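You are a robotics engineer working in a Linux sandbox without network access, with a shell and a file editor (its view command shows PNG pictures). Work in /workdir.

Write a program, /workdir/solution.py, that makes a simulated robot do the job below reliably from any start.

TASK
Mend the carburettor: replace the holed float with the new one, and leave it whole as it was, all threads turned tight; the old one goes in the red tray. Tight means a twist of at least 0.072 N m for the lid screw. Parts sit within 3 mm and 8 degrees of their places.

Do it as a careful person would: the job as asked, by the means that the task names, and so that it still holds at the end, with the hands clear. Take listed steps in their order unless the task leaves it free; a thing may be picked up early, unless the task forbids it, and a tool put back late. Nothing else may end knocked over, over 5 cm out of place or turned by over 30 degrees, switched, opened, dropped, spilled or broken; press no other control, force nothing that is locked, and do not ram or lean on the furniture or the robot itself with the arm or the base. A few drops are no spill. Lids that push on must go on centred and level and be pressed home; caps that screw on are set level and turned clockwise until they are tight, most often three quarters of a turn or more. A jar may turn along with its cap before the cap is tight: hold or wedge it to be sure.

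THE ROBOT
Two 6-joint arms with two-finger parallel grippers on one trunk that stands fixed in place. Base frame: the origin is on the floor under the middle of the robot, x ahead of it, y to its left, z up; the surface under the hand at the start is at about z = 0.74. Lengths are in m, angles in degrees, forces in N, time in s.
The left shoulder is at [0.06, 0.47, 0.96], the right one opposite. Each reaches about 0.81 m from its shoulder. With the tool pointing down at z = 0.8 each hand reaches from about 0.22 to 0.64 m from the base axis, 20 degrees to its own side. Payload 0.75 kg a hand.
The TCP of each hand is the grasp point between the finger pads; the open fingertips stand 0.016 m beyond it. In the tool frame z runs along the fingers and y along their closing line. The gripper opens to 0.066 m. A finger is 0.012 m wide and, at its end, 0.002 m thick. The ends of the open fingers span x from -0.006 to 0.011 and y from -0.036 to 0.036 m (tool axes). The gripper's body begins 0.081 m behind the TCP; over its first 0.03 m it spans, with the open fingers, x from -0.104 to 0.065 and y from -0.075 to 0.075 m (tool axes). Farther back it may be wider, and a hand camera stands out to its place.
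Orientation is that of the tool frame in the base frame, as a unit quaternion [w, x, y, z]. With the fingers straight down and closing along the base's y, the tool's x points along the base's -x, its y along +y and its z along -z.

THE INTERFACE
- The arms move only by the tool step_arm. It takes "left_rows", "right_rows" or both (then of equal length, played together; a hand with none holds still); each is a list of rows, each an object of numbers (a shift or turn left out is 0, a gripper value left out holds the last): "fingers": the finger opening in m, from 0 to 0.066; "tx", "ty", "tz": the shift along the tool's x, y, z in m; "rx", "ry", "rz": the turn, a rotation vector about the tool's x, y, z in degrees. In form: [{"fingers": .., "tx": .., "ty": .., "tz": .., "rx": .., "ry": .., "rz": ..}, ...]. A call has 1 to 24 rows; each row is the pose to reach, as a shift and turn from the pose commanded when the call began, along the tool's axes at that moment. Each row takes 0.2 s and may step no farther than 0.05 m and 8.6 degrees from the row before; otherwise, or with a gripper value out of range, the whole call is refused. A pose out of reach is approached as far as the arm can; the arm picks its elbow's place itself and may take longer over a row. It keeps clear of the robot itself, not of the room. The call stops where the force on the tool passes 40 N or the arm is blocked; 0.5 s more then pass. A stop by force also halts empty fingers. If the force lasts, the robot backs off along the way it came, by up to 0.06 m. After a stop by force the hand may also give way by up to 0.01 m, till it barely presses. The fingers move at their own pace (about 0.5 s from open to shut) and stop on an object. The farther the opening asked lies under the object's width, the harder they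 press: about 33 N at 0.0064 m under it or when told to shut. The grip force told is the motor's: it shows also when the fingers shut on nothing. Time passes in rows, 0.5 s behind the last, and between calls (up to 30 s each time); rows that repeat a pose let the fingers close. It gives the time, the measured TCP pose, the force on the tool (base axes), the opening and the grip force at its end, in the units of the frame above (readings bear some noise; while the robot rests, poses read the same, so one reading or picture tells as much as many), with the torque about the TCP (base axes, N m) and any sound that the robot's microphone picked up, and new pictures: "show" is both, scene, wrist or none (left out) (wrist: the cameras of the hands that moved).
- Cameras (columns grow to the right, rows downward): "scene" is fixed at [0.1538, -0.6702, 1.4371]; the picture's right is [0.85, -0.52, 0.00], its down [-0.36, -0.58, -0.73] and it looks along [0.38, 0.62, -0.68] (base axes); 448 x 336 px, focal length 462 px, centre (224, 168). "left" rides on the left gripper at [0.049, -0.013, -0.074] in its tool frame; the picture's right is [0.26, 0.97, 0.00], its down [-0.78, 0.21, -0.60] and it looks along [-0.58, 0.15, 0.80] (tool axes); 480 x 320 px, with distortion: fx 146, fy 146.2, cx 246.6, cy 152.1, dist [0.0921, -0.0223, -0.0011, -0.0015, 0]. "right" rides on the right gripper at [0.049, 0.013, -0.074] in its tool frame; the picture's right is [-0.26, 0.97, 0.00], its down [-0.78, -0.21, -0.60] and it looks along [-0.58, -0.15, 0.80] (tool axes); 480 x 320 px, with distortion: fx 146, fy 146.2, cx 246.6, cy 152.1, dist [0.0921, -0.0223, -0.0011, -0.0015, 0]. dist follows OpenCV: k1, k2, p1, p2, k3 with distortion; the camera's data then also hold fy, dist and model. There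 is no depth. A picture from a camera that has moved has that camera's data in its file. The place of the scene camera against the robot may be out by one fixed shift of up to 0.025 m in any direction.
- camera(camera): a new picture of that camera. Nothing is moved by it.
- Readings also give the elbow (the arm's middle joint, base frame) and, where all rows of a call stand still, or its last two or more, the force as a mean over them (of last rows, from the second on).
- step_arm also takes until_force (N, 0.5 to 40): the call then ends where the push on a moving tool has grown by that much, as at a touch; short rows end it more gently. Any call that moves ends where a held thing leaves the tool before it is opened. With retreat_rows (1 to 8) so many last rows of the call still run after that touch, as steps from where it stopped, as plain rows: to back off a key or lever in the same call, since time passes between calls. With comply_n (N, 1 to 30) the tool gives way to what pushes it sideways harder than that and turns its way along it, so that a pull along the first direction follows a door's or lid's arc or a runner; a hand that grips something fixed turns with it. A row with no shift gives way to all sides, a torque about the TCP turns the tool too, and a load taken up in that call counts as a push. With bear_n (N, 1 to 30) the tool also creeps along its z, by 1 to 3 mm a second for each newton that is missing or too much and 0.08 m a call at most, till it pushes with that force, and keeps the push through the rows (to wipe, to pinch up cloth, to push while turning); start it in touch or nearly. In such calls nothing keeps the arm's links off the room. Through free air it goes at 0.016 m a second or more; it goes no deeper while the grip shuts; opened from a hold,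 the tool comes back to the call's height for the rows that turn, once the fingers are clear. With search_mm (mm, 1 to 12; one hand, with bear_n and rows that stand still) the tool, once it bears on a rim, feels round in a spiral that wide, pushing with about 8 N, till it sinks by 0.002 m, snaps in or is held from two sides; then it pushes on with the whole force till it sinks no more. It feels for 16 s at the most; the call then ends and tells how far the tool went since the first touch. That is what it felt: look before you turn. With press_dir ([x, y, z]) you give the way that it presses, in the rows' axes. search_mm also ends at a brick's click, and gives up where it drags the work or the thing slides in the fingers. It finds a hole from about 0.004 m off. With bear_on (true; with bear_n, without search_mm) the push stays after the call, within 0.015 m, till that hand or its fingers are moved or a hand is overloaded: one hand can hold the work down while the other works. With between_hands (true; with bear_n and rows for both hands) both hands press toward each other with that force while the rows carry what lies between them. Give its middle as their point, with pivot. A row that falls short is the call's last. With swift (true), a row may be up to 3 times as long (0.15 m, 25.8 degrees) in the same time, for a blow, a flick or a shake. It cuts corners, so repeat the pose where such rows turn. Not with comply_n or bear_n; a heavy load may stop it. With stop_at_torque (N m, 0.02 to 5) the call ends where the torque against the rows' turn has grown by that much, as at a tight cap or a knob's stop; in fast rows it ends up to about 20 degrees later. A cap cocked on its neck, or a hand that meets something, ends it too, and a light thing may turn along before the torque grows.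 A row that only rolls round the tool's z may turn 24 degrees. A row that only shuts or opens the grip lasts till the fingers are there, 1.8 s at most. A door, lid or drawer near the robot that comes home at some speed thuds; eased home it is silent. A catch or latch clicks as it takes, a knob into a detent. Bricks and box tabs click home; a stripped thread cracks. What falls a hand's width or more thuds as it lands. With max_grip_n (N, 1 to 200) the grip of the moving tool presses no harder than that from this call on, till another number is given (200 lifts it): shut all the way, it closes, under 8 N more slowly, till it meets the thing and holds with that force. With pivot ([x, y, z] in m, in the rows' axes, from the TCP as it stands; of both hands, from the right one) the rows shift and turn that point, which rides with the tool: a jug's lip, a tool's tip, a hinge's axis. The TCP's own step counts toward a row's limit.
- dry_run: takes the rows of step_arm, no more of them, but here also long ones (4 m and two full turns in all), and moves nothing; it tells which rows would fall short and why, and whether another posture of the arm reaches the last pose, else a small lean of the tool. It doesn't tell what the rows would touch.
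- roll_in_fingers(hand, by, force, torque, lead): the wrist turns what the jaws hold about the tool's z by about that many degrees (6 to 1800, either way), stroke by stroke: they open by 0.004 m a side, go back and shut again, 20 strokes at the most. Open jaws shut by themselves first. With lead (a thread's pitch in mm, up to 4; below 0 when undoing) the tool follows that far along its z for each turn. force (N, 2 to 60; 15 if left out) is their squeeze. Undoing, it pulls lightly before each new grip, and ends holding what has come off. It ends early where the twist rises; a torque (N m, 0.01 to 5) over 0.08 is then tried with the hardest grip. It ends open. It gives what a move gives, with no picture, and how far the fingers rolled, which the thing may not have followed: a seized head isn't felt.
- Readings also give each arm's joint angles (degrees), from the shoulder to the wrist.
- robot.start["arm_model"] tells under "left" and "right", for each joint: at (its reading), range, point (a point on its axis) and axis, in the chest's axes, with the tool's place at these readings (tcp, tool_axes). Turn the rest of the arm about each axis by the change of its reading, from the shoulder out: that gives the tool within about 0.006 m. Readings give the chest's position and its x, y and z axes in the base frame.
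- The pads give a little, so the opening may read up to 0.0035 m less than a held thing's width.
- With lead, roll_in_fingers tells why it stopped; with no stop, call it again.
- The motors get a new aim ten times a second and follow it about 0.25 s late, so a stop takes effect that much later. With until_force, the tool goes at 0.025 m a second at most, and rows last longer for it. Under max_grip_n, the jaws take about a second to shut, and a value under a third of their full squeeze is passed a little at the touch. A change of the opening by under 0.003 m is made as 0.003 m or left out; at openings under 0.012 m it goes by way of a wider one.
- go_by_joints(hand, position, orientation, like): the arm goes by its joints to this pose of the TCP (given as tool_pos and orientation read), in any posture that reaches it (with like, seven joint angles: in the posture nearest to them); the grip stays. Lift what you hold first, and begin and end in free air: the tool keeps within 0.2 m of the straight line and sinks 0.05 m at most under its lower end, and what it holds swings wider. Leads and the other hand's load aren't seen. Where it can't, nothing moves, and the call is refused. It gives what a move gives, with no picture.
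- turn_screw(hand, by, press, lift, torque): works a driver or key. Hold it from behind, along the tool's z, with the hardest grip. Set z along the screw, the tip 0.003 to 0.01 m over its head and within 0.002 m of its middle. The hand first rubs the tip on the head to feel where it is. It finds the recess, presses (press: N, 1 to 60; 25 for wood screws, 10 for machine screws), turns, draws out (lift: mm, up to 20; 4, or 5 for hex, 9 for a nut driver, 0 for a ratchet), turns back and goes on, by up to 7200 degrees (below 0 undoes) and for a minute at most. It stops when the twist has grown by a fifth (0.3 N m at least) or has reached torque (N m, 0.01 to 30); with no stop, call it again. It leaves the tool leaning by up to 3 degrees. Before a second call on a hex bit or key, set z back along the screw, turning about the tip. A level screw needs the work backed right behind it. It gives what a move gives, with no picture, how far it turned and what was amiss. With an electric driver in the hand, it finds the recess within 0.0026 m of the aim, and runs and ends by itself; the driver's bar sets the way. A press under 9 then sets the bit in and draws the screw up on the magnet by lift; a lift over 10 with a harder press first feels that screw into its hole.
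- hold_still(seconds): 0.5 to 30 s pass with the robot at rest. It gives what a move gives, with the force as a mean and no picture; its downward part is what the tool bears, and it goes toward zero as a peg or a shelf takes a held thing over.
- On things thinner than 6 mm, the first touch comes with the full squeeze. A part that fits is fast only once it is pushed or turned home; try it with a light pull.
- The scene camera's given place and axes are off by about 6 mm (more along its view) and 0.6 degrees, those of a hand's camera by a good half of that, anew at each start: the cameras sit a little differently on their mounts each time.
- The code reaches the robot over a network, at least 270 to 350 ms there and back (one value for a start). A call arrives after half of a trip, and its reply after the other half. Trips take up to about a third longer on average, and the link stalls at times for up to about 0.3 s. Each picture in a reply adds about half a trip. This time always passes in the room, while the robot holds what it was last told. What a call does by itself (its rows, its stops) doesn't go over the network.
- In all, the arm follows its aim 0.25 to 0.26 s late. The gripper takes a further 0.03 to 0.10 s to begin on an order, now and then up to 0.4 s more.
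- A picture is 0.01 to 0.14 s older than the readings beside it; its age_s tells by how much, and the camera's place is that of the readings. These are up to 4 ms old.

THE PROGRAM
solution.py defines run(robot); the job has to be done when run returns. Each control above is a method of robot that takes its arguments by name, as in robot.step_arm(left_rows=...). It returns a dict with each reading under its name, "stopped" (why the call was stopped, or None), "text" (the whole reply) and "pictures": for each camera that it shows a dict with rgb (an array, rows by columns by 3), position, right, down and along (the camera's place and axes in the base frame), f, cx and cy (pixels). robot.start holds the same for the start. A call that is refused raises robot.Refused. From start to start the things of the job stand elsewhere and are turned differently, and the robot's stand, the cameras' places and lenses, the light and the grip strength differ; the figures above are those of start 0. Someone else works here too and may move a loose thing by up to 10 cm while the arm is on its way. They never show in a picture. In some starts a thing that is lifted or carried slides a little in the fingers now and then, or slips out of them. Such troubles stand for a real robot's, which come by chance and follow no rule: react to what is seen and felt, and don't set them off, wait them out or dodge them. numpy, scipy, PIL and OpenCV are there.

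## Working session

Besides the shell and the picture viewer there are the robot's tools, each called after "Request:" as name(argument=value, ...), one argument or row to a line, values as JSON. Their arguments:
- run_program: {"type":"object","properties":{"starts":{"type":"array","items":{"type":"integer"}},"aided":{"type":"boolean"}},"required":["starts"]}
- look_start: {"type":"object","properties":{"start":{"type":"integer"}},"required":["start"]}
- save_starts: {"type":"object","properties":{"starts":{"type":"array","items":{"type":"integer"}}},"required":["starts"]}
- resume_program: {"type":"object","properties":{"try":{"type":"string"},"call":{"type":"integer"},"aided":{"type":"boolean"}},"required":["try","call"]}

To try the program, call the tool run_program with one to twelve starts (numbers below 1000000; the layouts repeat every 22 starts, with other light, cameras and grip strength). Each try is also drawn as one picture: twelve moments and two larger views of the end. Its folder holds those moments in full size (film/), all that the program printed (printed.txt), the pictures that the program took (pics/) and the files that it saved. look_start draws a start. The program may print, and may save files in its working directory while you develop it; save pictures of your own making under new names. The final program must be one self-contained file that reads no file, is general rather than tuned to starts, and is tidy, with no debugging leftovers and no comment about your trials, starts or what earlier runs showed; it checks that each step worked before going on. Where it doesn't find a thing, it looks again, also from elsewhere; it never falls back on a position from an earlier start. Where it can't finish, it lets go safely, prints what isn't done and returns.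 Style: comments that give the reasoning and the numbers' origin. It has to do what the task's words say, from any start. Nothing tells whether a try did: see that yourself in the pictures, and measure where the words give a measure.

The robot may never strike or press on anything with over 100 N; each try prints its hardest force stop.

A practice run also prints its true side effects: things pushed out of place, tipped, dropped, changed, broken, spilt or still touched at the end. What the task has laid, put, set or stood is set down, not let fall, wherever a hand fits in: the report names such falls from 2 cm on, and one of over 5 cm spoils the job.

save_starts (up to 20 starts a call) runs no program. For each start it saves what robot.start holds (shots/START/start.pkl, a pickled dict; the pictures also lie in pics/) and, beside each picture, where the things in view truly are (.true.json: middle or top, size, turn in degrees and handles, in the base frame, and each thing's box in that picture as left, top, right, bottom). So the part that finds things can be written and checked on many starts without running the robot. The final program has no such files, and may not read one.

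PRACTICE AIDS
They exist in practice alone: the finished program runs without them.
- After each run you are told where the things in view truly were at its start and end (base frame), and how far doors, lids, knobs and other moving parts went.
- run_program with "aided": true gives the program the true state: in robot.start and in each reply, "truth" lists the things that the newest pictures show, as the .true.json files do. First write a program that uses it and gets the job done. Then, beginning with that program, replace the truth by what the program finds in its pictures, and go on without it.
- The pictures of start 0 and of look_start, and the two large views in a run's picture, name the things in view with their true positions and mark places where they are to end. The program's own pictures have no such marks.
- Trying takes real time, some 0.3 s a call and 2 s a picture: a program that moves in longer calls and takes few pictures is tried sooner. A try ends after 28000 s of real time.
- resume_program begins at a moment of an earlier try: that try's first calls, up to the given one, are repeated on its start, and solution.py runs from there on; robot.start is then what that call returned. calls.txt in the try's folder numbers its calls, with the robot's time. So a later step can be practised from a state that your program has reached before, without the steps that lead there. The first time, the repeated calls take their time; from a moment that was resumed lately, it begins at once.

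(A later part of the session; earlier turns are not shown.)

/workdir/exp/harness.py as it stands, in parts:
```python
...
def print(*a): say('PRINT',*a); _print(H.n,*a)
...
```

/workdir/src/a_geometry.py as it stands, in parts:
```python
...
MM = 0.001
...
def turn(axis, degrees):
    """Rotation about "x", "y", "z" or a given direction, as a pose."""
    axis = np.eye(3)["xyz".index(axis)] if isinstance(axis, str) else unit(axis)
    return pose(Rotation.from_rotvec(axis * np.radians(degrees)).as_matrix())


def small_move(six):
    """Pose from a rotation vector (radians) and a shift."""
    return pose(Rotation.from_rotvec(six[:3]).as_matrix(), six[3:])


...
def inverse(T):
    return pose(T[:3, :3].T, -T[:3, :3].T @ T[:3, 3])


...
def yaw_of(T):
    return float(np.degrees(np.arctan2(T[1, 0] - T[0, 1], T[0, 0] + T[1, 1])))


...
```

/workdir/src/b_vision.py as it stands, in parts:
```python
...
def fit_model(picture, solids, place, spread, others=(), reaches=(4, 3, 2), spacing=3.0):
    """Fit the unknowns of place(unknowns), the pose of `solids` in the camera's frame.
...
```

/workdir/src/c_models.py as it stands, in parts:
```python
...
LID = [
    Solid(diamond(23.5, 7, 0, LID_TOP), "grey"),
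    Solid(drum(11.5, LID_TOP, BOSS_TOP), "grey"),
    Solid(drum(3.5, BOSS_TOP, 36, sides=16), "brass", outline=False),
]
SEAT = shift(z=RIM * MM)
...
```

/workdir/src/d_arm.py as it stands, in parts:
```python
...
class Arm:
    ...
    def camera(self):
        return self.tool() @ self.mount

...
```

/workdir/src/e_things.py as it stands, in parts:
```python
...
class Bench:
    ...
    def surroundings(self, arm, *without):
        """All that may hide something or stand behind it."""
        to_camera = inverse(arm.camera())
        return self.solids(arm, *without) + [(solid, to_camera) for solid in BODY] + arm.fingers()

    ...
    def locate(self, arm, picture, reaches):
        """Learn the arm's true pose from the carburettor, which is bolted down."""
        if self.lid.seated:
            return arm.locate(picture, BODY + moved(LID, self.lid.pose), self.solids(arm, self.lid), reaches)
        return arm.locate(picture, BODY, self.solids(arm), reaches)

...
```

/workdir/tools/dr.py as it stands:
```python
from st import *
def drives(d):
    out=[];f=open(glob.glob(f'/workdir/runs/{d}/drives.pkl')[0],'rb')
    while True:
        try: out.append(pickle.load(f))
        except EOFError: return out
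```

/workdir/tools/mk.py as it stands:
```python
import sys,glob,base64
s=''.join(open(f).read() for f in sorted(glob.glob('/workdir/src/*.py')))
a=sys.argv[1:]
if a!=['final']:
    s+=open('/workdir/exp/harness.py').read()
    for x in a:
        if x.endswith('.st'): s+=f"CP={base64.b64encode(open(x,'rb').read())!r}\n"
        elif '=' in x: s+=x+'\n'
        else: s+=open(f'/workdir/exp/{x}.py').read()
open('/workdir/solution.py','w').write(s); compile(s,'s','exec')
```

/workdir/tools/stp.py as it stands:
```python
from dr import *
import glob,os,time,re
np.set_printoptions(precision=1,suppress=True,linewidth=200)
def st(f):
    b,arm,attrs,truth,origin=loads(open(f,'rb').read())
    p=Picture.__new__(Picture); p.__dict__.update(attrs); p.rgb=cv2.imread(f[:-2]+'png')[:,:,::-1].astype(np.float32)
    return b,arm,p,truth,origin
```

```bash
cd /workdir && python tools/mk.py && cat tools/st.py && cat > /tmp/a11.py <<'E'
from stp import *
import sys
def measure(b,arm,p,yaws):
    res=[]
    for y in yaws:
        a=copy.copy(arm); b.lid.pose=SEAT@turn('z',y); b.lid.seated=False
        f0=b.locate(a,p,(4,3,2)); to=inverse(a.camera()); G=b.lid.pose
        fit=fit_model(p,LID,lambda v:to@G@small_move(v),[0.01,0.01,0.15,.7*MM,.7*MM,.3*MM],b.surroundings(a,b.lid),(6,4,3,2))
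        res.append((round(yaw_of(G@small_move(fit.values)),1),fit.matched,fit.seen))
    return res
for r in sys.argv[1:]:
    f=f'runs/{r}/log.txt'; f=f if os.path.exists(f) else f'runs/{r}/printed.txt'
    for l in [l for l in open(f) if ' mouth ' in l][:16]:
        n=int(l.split()[0]); b,arm,p,truth,o=st(f'runs/{r}/p{n:04d}.st')
        t=[t['yaw']+90 for t in truth if t['name']=='float chamber lid'][0]
        print(n,'true',round(t,1),'hole',l.split()[-1],measure(b,arm,p,(-24,-12,0,12,24)))
E
./py /tmp/a11.py 056_start3 055_start19
```

```text
import sys; sys.path.insert(0,'/workdir/tools')
from core import *
import io,zlib
def loads(b,robot=None):
    class U(pickle.Unpickler):
        def persistent_load(s,i): return robot if i=='robot' else globals()[i]
    return U(io.BytesIO(zlib.decompress(b))).load()
def state(run,n):
    f=glob.glob(f'/workdir/runs/{run:03d}_*/p{n:04d}.st')[0]
    b,arm,attrs,truth,origin=loads(open(f,'rb').read())
    p=Picture.__new__(Picture); p.__dict__.update(attrs); p.rgb=cv2.imread(f[:-2]+'png')[:,:,::-1].astype(np.float32)
    p.names=colour_names(p,arm.camera())
    return b,arm,p,truth,origin
def around(p,T,r=30):
    u,v=p.project(T[:3,3][None])[0].astype(int)
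    return (max(u-r,0),max(v-r,0),u+r,v+r)
416 true 0.0 hole -0.7 [(-0.2, 62, 63), (-0.2, 64, 64), (-0.1, 64, 64), (-0.1, 64, 64), (0.2, 57, 59)]
418 true 0.0 hole -1.0 [(-0.2, 70, 71), (-0.2, 72, 72), (-0.1, 72, 72), (-0.1, 72, 72), (0.8, 57, 62)]
432 true -6.0 hole -8.2 [(-6.3, 59, 59), (-6.2, 59, 59), (-6.1, 59, 60), (-6.0, 61, 63), (13.7, 22, 56)]
451 true 2.0 hole -8.2 [(0.8, 68, 69), (1.0, 69, 69), (1.0, 69, 69), (1.0, 69, 69), (1.3, 61, 62)]
470 true 2.0 hole 2.0 [(0.4, 70, 72), (0.9, 69, 70), (1.0, 68, 69), (1.0, 68, 69), (2.7, 52, 54)]
489 true 6.0 hole 5.6 [(-9.8, 23, 50), (4.0, 59, 65), (5.1, 58, 58), (5.2, 57, 58), (5.3, 57, 58)]
519 true 15.0 hole 14.6 [(0.0, 40, 69), (1.1, 45, 71), (1.3, 46, 73), (14.6, 53, 54), (14.6, 53, 54)]
529 true 20.0 hole 14.6 [(-19.1, 18, 55), (-0.7, 34, 66), (-0.1, 31, 68), (19.6, 45, 46), (19.7, 45, 46)]
549 true 14.0 hole -2.5 [(-12.9, 20, 53), (-0.5, 34, 60), (0.2, 35, 63), (13.4, 43, 46), (13.4, 45, 46)]
565 true 14.0 hole -2.5 [(-6.7, 22, 54), (-0.3, 43, 69), (0.2, 41, 70), (13.2, 48, 50), (13.3, 48, 50)]
581 true 14.0 hole 14.0 [(-5.0, 25, 53), (0.4, 39, 66), (0.7, 39, 66), (13.2, 49, 51), (13.3, 49, 51)]
636 true 23.0 hole -0.7 [(-24.5, 7, 13), (-8.3, 0, 4), (1.3, 5, 9), (23.7, 10, 10), (24.2, 10, 10)]
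638 true 23.0 hole -1.6 [(-22.2, 2, 5), (-12.0, 0, 3), (0.0, 0, 2), (23.4, 7, 7), (24.1, 8, 8)]
661 true 27.0 hole -1.3 [(-21.0, 1, 5), (-12.0, 0, 3), (0.0, 0, 3), (11.0, 1, 7), (28.9, 7, 7)]
678 true 27.0 hole -0.7 [(-24.1, 5, 10), (-12.0, 0, 3), (0.0, 0, 2), (15.1, 0, 7), (29.5, 7, 7)]
695 true 29.0 hole -0.7 [(-24.1, 5, 10), (-12.0, 0, 3), (0.0, 0, 3), (7.7, 0, 6), (32.1, 7, 7)]
364 true 1.0 hole 2.0 [(-24.0, 0, 7), (-0.1, 0, 4), (0.9, 0, 4), (12.0, 0, 4), (21.2, 0, 9)]
366 true 1.0 hole -0.4 [(-24.0, 0, 8), (-2.8, 0, 4), (0.0, 0, 4), (12.0, 0, 3), (24.0, 0, 7)]
377 true -2.0 hole -0.7 [(-24.0, 0, 7), (-3.1, 0, 3), (0.0, 0, 2), (12.0, 0, 3), (24.0, 0, 6)]
396 true -1.0 hole 0.2 [(-24.0, 0, 8), (-4.3, 0, 4), (0.0, 0, 2), (12.0, 0, 3), (24.0, 0, 6)]
460 true 2.0 hole 1.4 [(-21.5, 4, 12), (-8.7, 0, 4), (2.3, 7, 7), (2.7, 8, 8), (24.0, 0, 9)]
462 true 2.0 hole -7.9 [(-20.6, 1, 5), (-12.0, 0, 4), (0.0, 0, 1), (12.0, 0, 4), (24.8, 0, 5)]
479 true 2.0 hole 1.4 [(-22.3, 1, 8), (-12.0, 0, 4), (1.7, 8, 8), (2.2, 8, 8), (24.0, 0, 10)]
```

```bash
cd /workdir && ls && cp -r src src_056 2>/dev/null; wc -l src/* && cat src/a_geometry.py src/d_arm.py
```

```text
exp
pics
py
runs
shots
solution.py
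src
src_040
src_047
src_051
src_052
src_053
src_old
start0
tools
view
   66 src/a_geometry.py
  294 src/b_vision.py
  179 src/c_models.py
  327 src/d_arm.py
  278 src/e_things.py
  571 src/f_job.py
 1715 total
import copy
import itertools

import cv2
import numpy as np
from scipy.spatial import ConvexHull
from scipy.spatial.transform import Rotation

MM = 0.001


# ------------------------------------------------------------------ geometry

def pose(rot=np.eye(3), at=(0.0, 0.0, 0.0)):
    T = np.eye(4)
    T[:3, :3], T[:3, 3] = rot, at
    return T


def shift(x=0.0, y=0.0, z=0.0):
    return pose(at=(x, y, z))


def turn(axis, degrees):
    """Rotation about "x", "y", "z" or a given direction, as a pose."""
    axis = np.eye(3)["xyz".index(axis)] if isinstance(axis, str) else unit(axis)
    return pose(Rotation.from_rotvec(axis * np.radians(degrees)).as_matrix())


def small_move(six):
    """Pose from a rotation vector (radians) and a shift."""
    return pose(Rotation.from_rotvec(six[:3]).as_matrix(), six[3:])


def as_six(T):
    return np.r_[Rotation.from_matrix(T[:3, :3]).as_rotvec(), T[:3, 3]]


def inverse(T):
    return pose(T[:3, :3].T, -T[:3, :3].T @ T[:3, 3])


def apply(T, points):
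    return np.asarray(points, float) @ T[:3, :3].T + T[:3, 3]


def unit(v):
    v = np.asarray(v, float)
    return v / np.maximum(np.linalg.norm(v, axis=-1, keepdims=True), 1e-12)


def angle_of(T):
    return float(np.degrees(np.linalg.norm(as_six(T)[:3])))


def tilt_of(T):
    """Angle between the z axis of a pose and that of its frame, in degrees."""
    return float(np.degrees(np.arccos(np.clip(T[2, 2], -1, 1))))


def yaw_of(T):
    return float(np.degrees(np.arctan2(T[1, 0] - T[0, 1], T[0, 0] + T[1, 1])))


def wrap(degrees, period=360.0):
    return (degrees + period / 2) % period - period / 2


# ----------------------------------------------------------------------- arms

DOWN = pose(np.diag([-1.0, 1.0, -1.0]))  # fingers down, closing along y, camera on the robot's side
OPEN = 0.066
BENCH_HEIGHT = 0.74
CRUISE = 0.165  # height of the TCP at which a held float clears the carburettor (0.1 m) by 15 mm
UPRIGHT_REACH = 0.58  # from the shoulder, with the fingers straight down


class Failure(Exception):
    """A step of the job that could not be done."""


class Mishap(Failure):
    """Something that a fresh look and another attempt may put right."""


def hand_pose(point, yaw, lean=0.0, pad=(0.0, 0.0, 0.0)):
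    """The tool with its `pad` at a point, and its fingers leaning toward `yaw` about their closing line."""
    return shift(*point) @ turn("z", yaw) @ turn("y", -lean) @ DOWN @ shift(*-np.asarray(pad))


class Arm:
    """One arm: its kinematics, what its readings are off by, and its joints' friction.

    All poses given to it and by it are true poses of the tool in the work frame.
    """

    JOINTS = [0, 1, 3, 4, 5, 6]  # the third of the seven listed joints is fixed
    # A joint stays put until its aim leads it by this many degrees (seen in 1 mm steps to and fro).
    DEAD_BAND = np.array([0.33, 0.68, 0.52, 0.10, 0.12, 0.05])
    SAG = 4.5  # degrees that the shoulder hangs lower for each metre of reach (fitted to some 300 moves)
    # What the readings are off by: six joint offsets (degrees), a shift, and a
    # small turn and shift of the tool that holds only nearby.
    NEARBY = np.array([np.radians(0.2)] * 3 + [0.5 * MM] * 3)
    DOUBT = np.r_[1.0, 1.0, 1.0, 2.5, 2.5, 2.5, 25 * MM, 25 * MM, 12 * MM, NEARBY]

    def __init__(self, robot, hand):
        self.robot, self.hand = robot, hand
        model = robot.start["arm_model"][hand]
        chest = pose(np.array(robot.start["chest axes"], float).T, robot.start["chest position"])
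        self.axes = unit(np.array(model["axis"])[self.JOINTS] @ chest[:3, :3].T)
        self.pivots = apply(chest, np.array(model["point"])[self.JOINTS])
        self.zero = np.array(model["at"])[self.JOINTS]
        self.limits = np.array(model["range"])[self.JOINTS]
        u, _, vt = np.linalg.svd(np.array(model["tool_axes"]).T)
        self.rest = chest @ pose(u @ vt, model["tcp"])
        self.origin = np.array([0.0, 0.0, BENCH_HEIGHT])  # of the work frame, in the base frame
        self.error = np.zeros(15)
        self.doubt = np.diag(self.DOUBT ** 2)
        self.lead = np.zeros(6)  # of each joint's aim over the joint
        self.side = 1 if hand == "left" else -1
        self.held = None
        self.read = None
        self.take(robot.start)
        self.mount = inverse(self.read) @ Picture(robot.start["pictures"][hand]).read

    # -- kinematics

    def forward(self, joints):
        """Tool pose in the base frame, and its turn and shift (tool axes) per degree of each joint."""
        turns = Rotation.from_rotvec(self.axes * np.radians(joints - self.zero)[:, None]).as_matrix()
        T, axes, pivots = np.eye(4), [], []
        for rot, axis, pivot in zip(turns, self.axes, self.pivots):
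            axes.append(T[:3, :3] @ axis)
            pivots.append(apply(T, pivot))
            T = T @ pose(rot, pivot - rot @ pivot)
        T = T @ self.rest
        slopes = np.c_[axes @ T[:3, :3], np.cross(axes, T[:3, 3] - pivots) @ T[:3, :3]]
        return T, np.radians(slopes.T)

    def solve(self, T, joints):
        """Joints for a tool pose in the base frame, from a guess; None if there are none."""
        weight = np.array([0.2] * 3 + [1.0] * 3)
        for _ in range(40):
            here, slopes = self.forward(joints)
            miss, slopes = as_six(inverse(here) @ T) * weight, slopes * weight[:, None]
            if np.linalg.norm(miss) < 2e-5:
                return joints
            step = np.linalg.solve(slopes.T @ slopes + 1e-9 * np.eye(6), slopes.T @ miss)
            joints = joints + step * min(1.0, 20 / np.abs(step).max())
            joints[2] = max(joints[2], self.limits[2, 0])  # the elbow stays bent upward
        return None

    def offset(self, points):
        """Level way from the shoulder to points in the work frame."""
        return np.asarray(points)[..., :2] + (self.origin - self.error[6:9] - self.pivots[0])[:2]

    def distance(self, points):
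        return np.linalg.norm(self.offset(points), axis=-1)

    def bearing(self, point):
        x, y = self.offset(point)
        return float(np.degrees(np.arctan2(y, x)))

    def posture(self, target):
        """Joints for a target, or None unless they are well within their ranges."""
        goal = shift(*(self.origin - self.error[6:9])) @ target
        waist = self.bearing(target[:3, 3])
        roll = wrap(waist - yaw_of(target @ DOWN))
        sense = np.sign(self.axes[0, 2])  # the left arm counts these two joints the other way round
        joints = self.solve(goal, np.array([sense * waist, 40, 60, 0, 80, sense * roll]))
        if joints is None:
            return None
        joints = joints - self.error[:6]
        # A nearly straight elbow can hardly be steered, and the robot stops it at about 12 degrees.
        low, high = self.limits[:, 0] + (3, 3, 16, 3, 3, 4), self.limits[:, 1] - (3, 3, 3, 3, 3, 4)
        return joints if np.all((joints > low) & (joints < high)) else None

    def within_reach(self, target, pad=(0.0, 0.0, 0.0)):
        """The target, leant outward about the tool's point `pad` just as far as the arm needs."""
        point = apply(target, pad)
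        about = shift(*point) @ turn("z", self.bearing(point))
        for lean in np.r_[0:10, 10:46:3]:
            leant = about @ turn("y", -lean) @ inverse(about) @ target
            if self.posture(leant) is not None:
                return leant
        raise Mishap(f"the {self.hand} hand cannot reach that far")

    def view_of(self, point, height, swing=0.0):
        """The steepest pose, with the TCP at a height, from which the camera sees a point on the bench."""
        for lean in range(0, 49, 3):
            rot = (turn("z", self.bearing(point)) @ turn("y", -lean) @ turn("z", swing) @ DOWN)[:3, :3]
            # The picture is clear from 12 degrees behind the tool's axis to the fingertips, 30 degrees ahead of it.
            ray, camera = rot @ (-np.tan(np.radians(10)), 0, 1), rot @ self.mount[:3, 3]
            view = pose(rot, np.r_[point[:2], 0] + ray * (height + camera[2]) / ray[2] - camera)
            joints = self.posture(view)
            if joints is not None and joints[2] > 35:
                return view
        return self.within_reach(view)

    # -- readings

    def take(self, reply):
        before = self.read
        w, x, y, z = reply[self.hand + "_orientation"]
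        self.read = pose(Rotation.from_quat([x, y, z, w]).as_matrix(), reply[self.hand + "_tool_pos"])
        self.joints = np.array(reply[self.hand + "_joint angles"], float)[self.JOINTS]
        self.opening = reply[self.hand + "_gripper_width"]
        self.grip = reply[self.hand + "_grasp_force"]
        self.force = np.array(reply[self.hand + "_ft_force"])
        if before is not None:
            # The part of the error that holds only nearby fades over some 6 cm or 60 degrees.
            way = inverse(before) @ self.read
            kept = np.exp(-np.linalg.norm(way[:3, 3]) / 0.06 - angle_of(way) / 60 - 0.05)
            fade = np.r_[np.ones(9), np.full(6, kept)]
            self.error = self.error * fade
            self.doubt = self.doubt * np.outer(fade, fade) + np.diag((1 - fade ** 2) * self.DOUBT ** 2)

    def tool(self, error=None):
        """Where the tool truly is."""
        error = self.error if error is None else error
        bend = self.forward(self.joints + error[:6])[0] @ inverse(self.forward(self.joints)[0])
        return shift(*(error[6:9] - self.origin)) @ bend @ self.read @ small_move(error[9:])

    def camera(self):
        return self.tool() @ self.mount

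    def fingers(self):
        """The fingers as solids in the camera's frame."""
        return [(solid, inverse(self.mount) @ shift(y=side * self.opening / 2))
                for side, solids in FINGERS.items() for solid in solids]

    def look(self):
        data = self.robot.camera(camera=self.hand)["pictures"][self.hand]
        return Picture(data)

    def locate(self, picture, solids, others=(), reaches=(4, 3, 2)):
        """Learn the tool's true pose from a picture of solids that stand in the work frame."""
        tool = self.tool()
        slopes = np.array([as_six(inverse(tool) @ self.tool(self.error + 1e-6 * e)) / 1e-6
                           for e in np.eye(15)]).T
        fit = fit_model(picture, solids, lambda v: inverse(tool @ small_move(v) @ self.mount),
                        slopes @ self.doubt @ slopes.T, self.fingers() + list(others), reaches)
        fit.used = fit.matched >= 25 and fit.share >= 0.6
        if fit.used:
            self.doubt = np.linalg.inv(np.linalg.inv(self.doubt) + slopes.T @ fit.information @ slopes)
            self.error = self.error + self.doubt @ slopes.T @ (fit.pull + fit.information @ fit.values)
        return fit

    # -- moves

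    def play(self, rows, **options):
        reply = self.robot.step_arm(**{self.hand + "_rows": rows}, **options)
        self.take(reply)
        if self.held and self.opening < self.held.width / 2:
            thing, self.held = self.held, None
            raise Mishap(f"the {thing.name} slipped out of the fingers")
        return reply

    def set_fingers(self, opening):
        self.play([{"fingers": float(opening)}] * 2)

    def aim(self, joints, lead):
        """The pose that has to be commanded to hold these joints with this lead."""
        reach = np.linalg.norm((self.forward(joints)[0][:3, 3] - self.pivots[0])[:2])
        return self.forward(joints + lead - self.SAG * reach * np.eye(6)[1])[0]

    def drive(self, path, leads, fingers=None, touching=False, **options):
        """Play joint changes `path`, with each joint's aim led by `leads`."""
        joints, before = self.joints, self.read
        back, rows = inverse(self.aim(joints, self.lead)), []
        for change, lead in zip(path, leads):
            six = as_six(back @ self.aim(joints + change, lead))
            row = dict(zip(("rx", "ry", "rz", "tx", "ty", "tz"), map(float, np.r_[np.degrees(six[:3]), six[3:]])))
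            if fingers is not None:
                row["fingers"] = float(fingers)
            rows.append(row)
        reply = self.play(rows, **options)
        if reply["stopped"]:
            self.lead = np.array(leads[-1], float)
        else:
            gone = self.joints - joints + self.rounding(self.forward(joints)[0] @ inverse(before) @ self.read)
            # A joint that has moved freely trails its aim by its dead band; what seems more is sag.
            # Any other may be held by a contact, and would leap when let go if its lead were lost track of.
            limit = self.DEAD_BAND + 2.0 * (touching | (np.abs(gone) < 0.08))
            self.lead = np.clip(path[-1] + leads[-1] - gone, -limit, limit)
        return reply

    def rounding(self, T):
        """What a pose says the joints' readings, which come in tenths of a degree, have lost."""
        here, slopes = self.forward(self.joints)
        weight = 1 / np.array([np.radians(0.05)] * 3 + [0.05 * MM] * 3)
        slopes, miss = slopes * weight[:, None], as_six(inverse(here) @ T) * weight
        return np.clip(np.linalg.solve(slopes.T @ slopes + np.eye(6) / 0.04 ** 2, slopes.T @ miss), -0.1, 0.1)

    def move(self, target, fingers=None, pace=0.025, **options):
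        """Go straight to a pose, `pace` metres a row at most, with the joints' friction taken up."""
        here = self.tool()
        way = as_six(inverse(here) @ target)
        length = max(np.linalg.norm(way[3:]) / pace, np.degrees(np.linalg.norm(way[:3])) / 6.5)
        if length > 18:
            reply = self.move(here @ small_move(way / 2), fingers, pace, **options)
            return reply if reply["stopped"] else self.move(target, fingers, pace, **options)
        # The last rows are short, or the arm would slide on past its aim.
        steps = np.r_[np.ones(int(np.ceil(length))), 0.5, 0.2]
        first = self.joints + self.error[:6]
        start, joints = self.forward(first)[0], [first]
        for share in np.cumsum(steps) / steps.sum():
            joints.append(self.solve(start @ small_move(way * share), joints[-1]))
            if joints[-1] is None:
                raise Mishap(f"the {self.hand} hand cannot reach that far")
        path = np.array(joints) - first
        pushes = np.diff(path, axis=0) / (steps / steps.sum())[:, None]
        leads = self.DEAD_BAND * np.clip(pushes / 0.05, -1, 1)
        return self.drive(path, np.vstack([leads[:1], leads]), fingers, **options)

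    def relax(self):
        """Stop pressing on what the tool has come down on."""
        self.drive([np.zeros(6)] * 2, [self.lead / 2, np.zeros(6)], touching=True)

    def travel(self, target, fingers=None):
        """Go to a pose over the top of everything on the bench."""
        stops = [self.within_reach(shift(z=CRUISE - T[2, 3]) @ T)
                 for T in (self.tool(), target) if T[2, 3] < CRUISE - 0.01]
        for stop in stops + [target]:
            if self.move(stop, fingers)["stopped"]:
                raise Mishap(f"the {self.hand} arm met something on its way")

    def miss(self, target):
        """Turn and shift from the tool to a target, in the tool's axes."""
        return as_six(inverse(self.tool()) @ target)

    def settle(self, target, aside=0.9 * MM, along=0.35 * MM, degrees=1.0, tries=10):
        """Creep up on a nearby pose, to within `aside` across the fingers and `along` them.

        The wrist has little friction, so it does the finest part. Even so a joint
        slips by up to 0.3 degrees at a time, and several tries may be needed.
        """
        weight = 1 / np.array([np.radians(degrees)] * 3 + [aside, aside, along])
        for _ in range(tries):
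            miss = self.miss(target) * weight
            if max(np.linalg.norm(miss[:3]), np.linalg.norm(miss[3:5]), abs(miss[5])) < 1:
                return True
            if np.abs(miss / weight)[:3].max() > 0.06 or np.abs(miss / weight)[3:].max() > 0.008:
                self.move(target, pace=0.006)
                continue
            slopes = self.forward(self.joints)[1] * weight[:, None]
            options = []
            for heavy in np.ndindex(2, 2, 2):
                used = slopes * np.r_[heavy, 1, 1, 1]
                change = np.linalg.solve(used.T @ used + 0.01 * np.eye(6), used.T @ miss)
                options.append((np.sum((miss - used @ change) ** 2) + 0.2 * sum(heavy), change))
            change = 0.8 * min(options, key=lambda option: option[0])[1]
            # A joint that would not budge is pushed a little harder.
            harder = np.clip(self.lead * np.sign(change) - self.DEAD_BAND, 0, 0.8)
            lead = (self.DEAD_BAND + harder) * np.clip(change / 0.04, -1, 1)
            self.drive([change * 0.3, change], [lead] * 2)
        return False

    def swivel(self, rest, point, degrees, fingers, pace=20.0):
        """Set the fingers, then turn about the upright through the tool's `point`, and end with the tips pressed down.

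        `rest` is the pose at which they touch. The wrist alone steers, leaning by
        a degree or so, since the other joints cannot be moved by so little.
        """
        first, here = self.joints + self.error[:6], self.tool()
        base = here @ inverse(self.forward(first)[0])
        home = self.solve(inverse(base) @ rest, first)
        if home is None:
            raise Mishap(f"the {self.hand} hand cannot reach that far")

        def state(change):
            T = base @ self.forward(first + change)[0]
            return np.r_[apply(T, point)[:2] / MM, yaw_of(T @ inverse(here))]

        start, end = state(np.zeros(6)), np.r_[apply(rest, point)[:2] / MM, degrees]
        path = [np.zeros(6)]
        for goal in np.linspace(start, end, max(int(np.ceil(abs(degrees) / pace)), 2) + 1)[1:]:
            change = path[-1].copy()
            for _ in range(3):
                now = state(change)
                slopes = np.array([(state(change + 0.01 * e) - now) / 0.01 for e in np.eye(6)[3:]]).T
                change[3:] += np.linalg.solve(slopes, goal - now)
            path.append(change)
        # Shoulder and elbow press with some 3 N. Open tips would drag the hand about, so they are eased meanwhile.
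        down = self.forward(first)[1][5] * (0, 1, 1, 0, 0, 0)
        homing, friction = (home - first) * (1, 1, 1, 0, 0, 0), self.DEAD_BAND * np.sign(down)
        pressed = homing + friction + 0.6 * down / abs(down[1])
        turning = homing - 0.3 * friction if fingers else pressed
        wrist = [self.DEAD_BAND * np.clip(step / 0.05, -1, 1) for step in np.diff(path, axis=0)]
        # The first row does not move, so it lasts until the fingers are there.
        leads = [self.lead] + [turning + lead for lead in wrist] + [pressed + wrist[-1]] * (2 if fingers else 1)
        path += path[-1:] * (len(leads) - len(path))
        return self.drive(path, leads, fingers, touching=True, swift=pace > 8)
```

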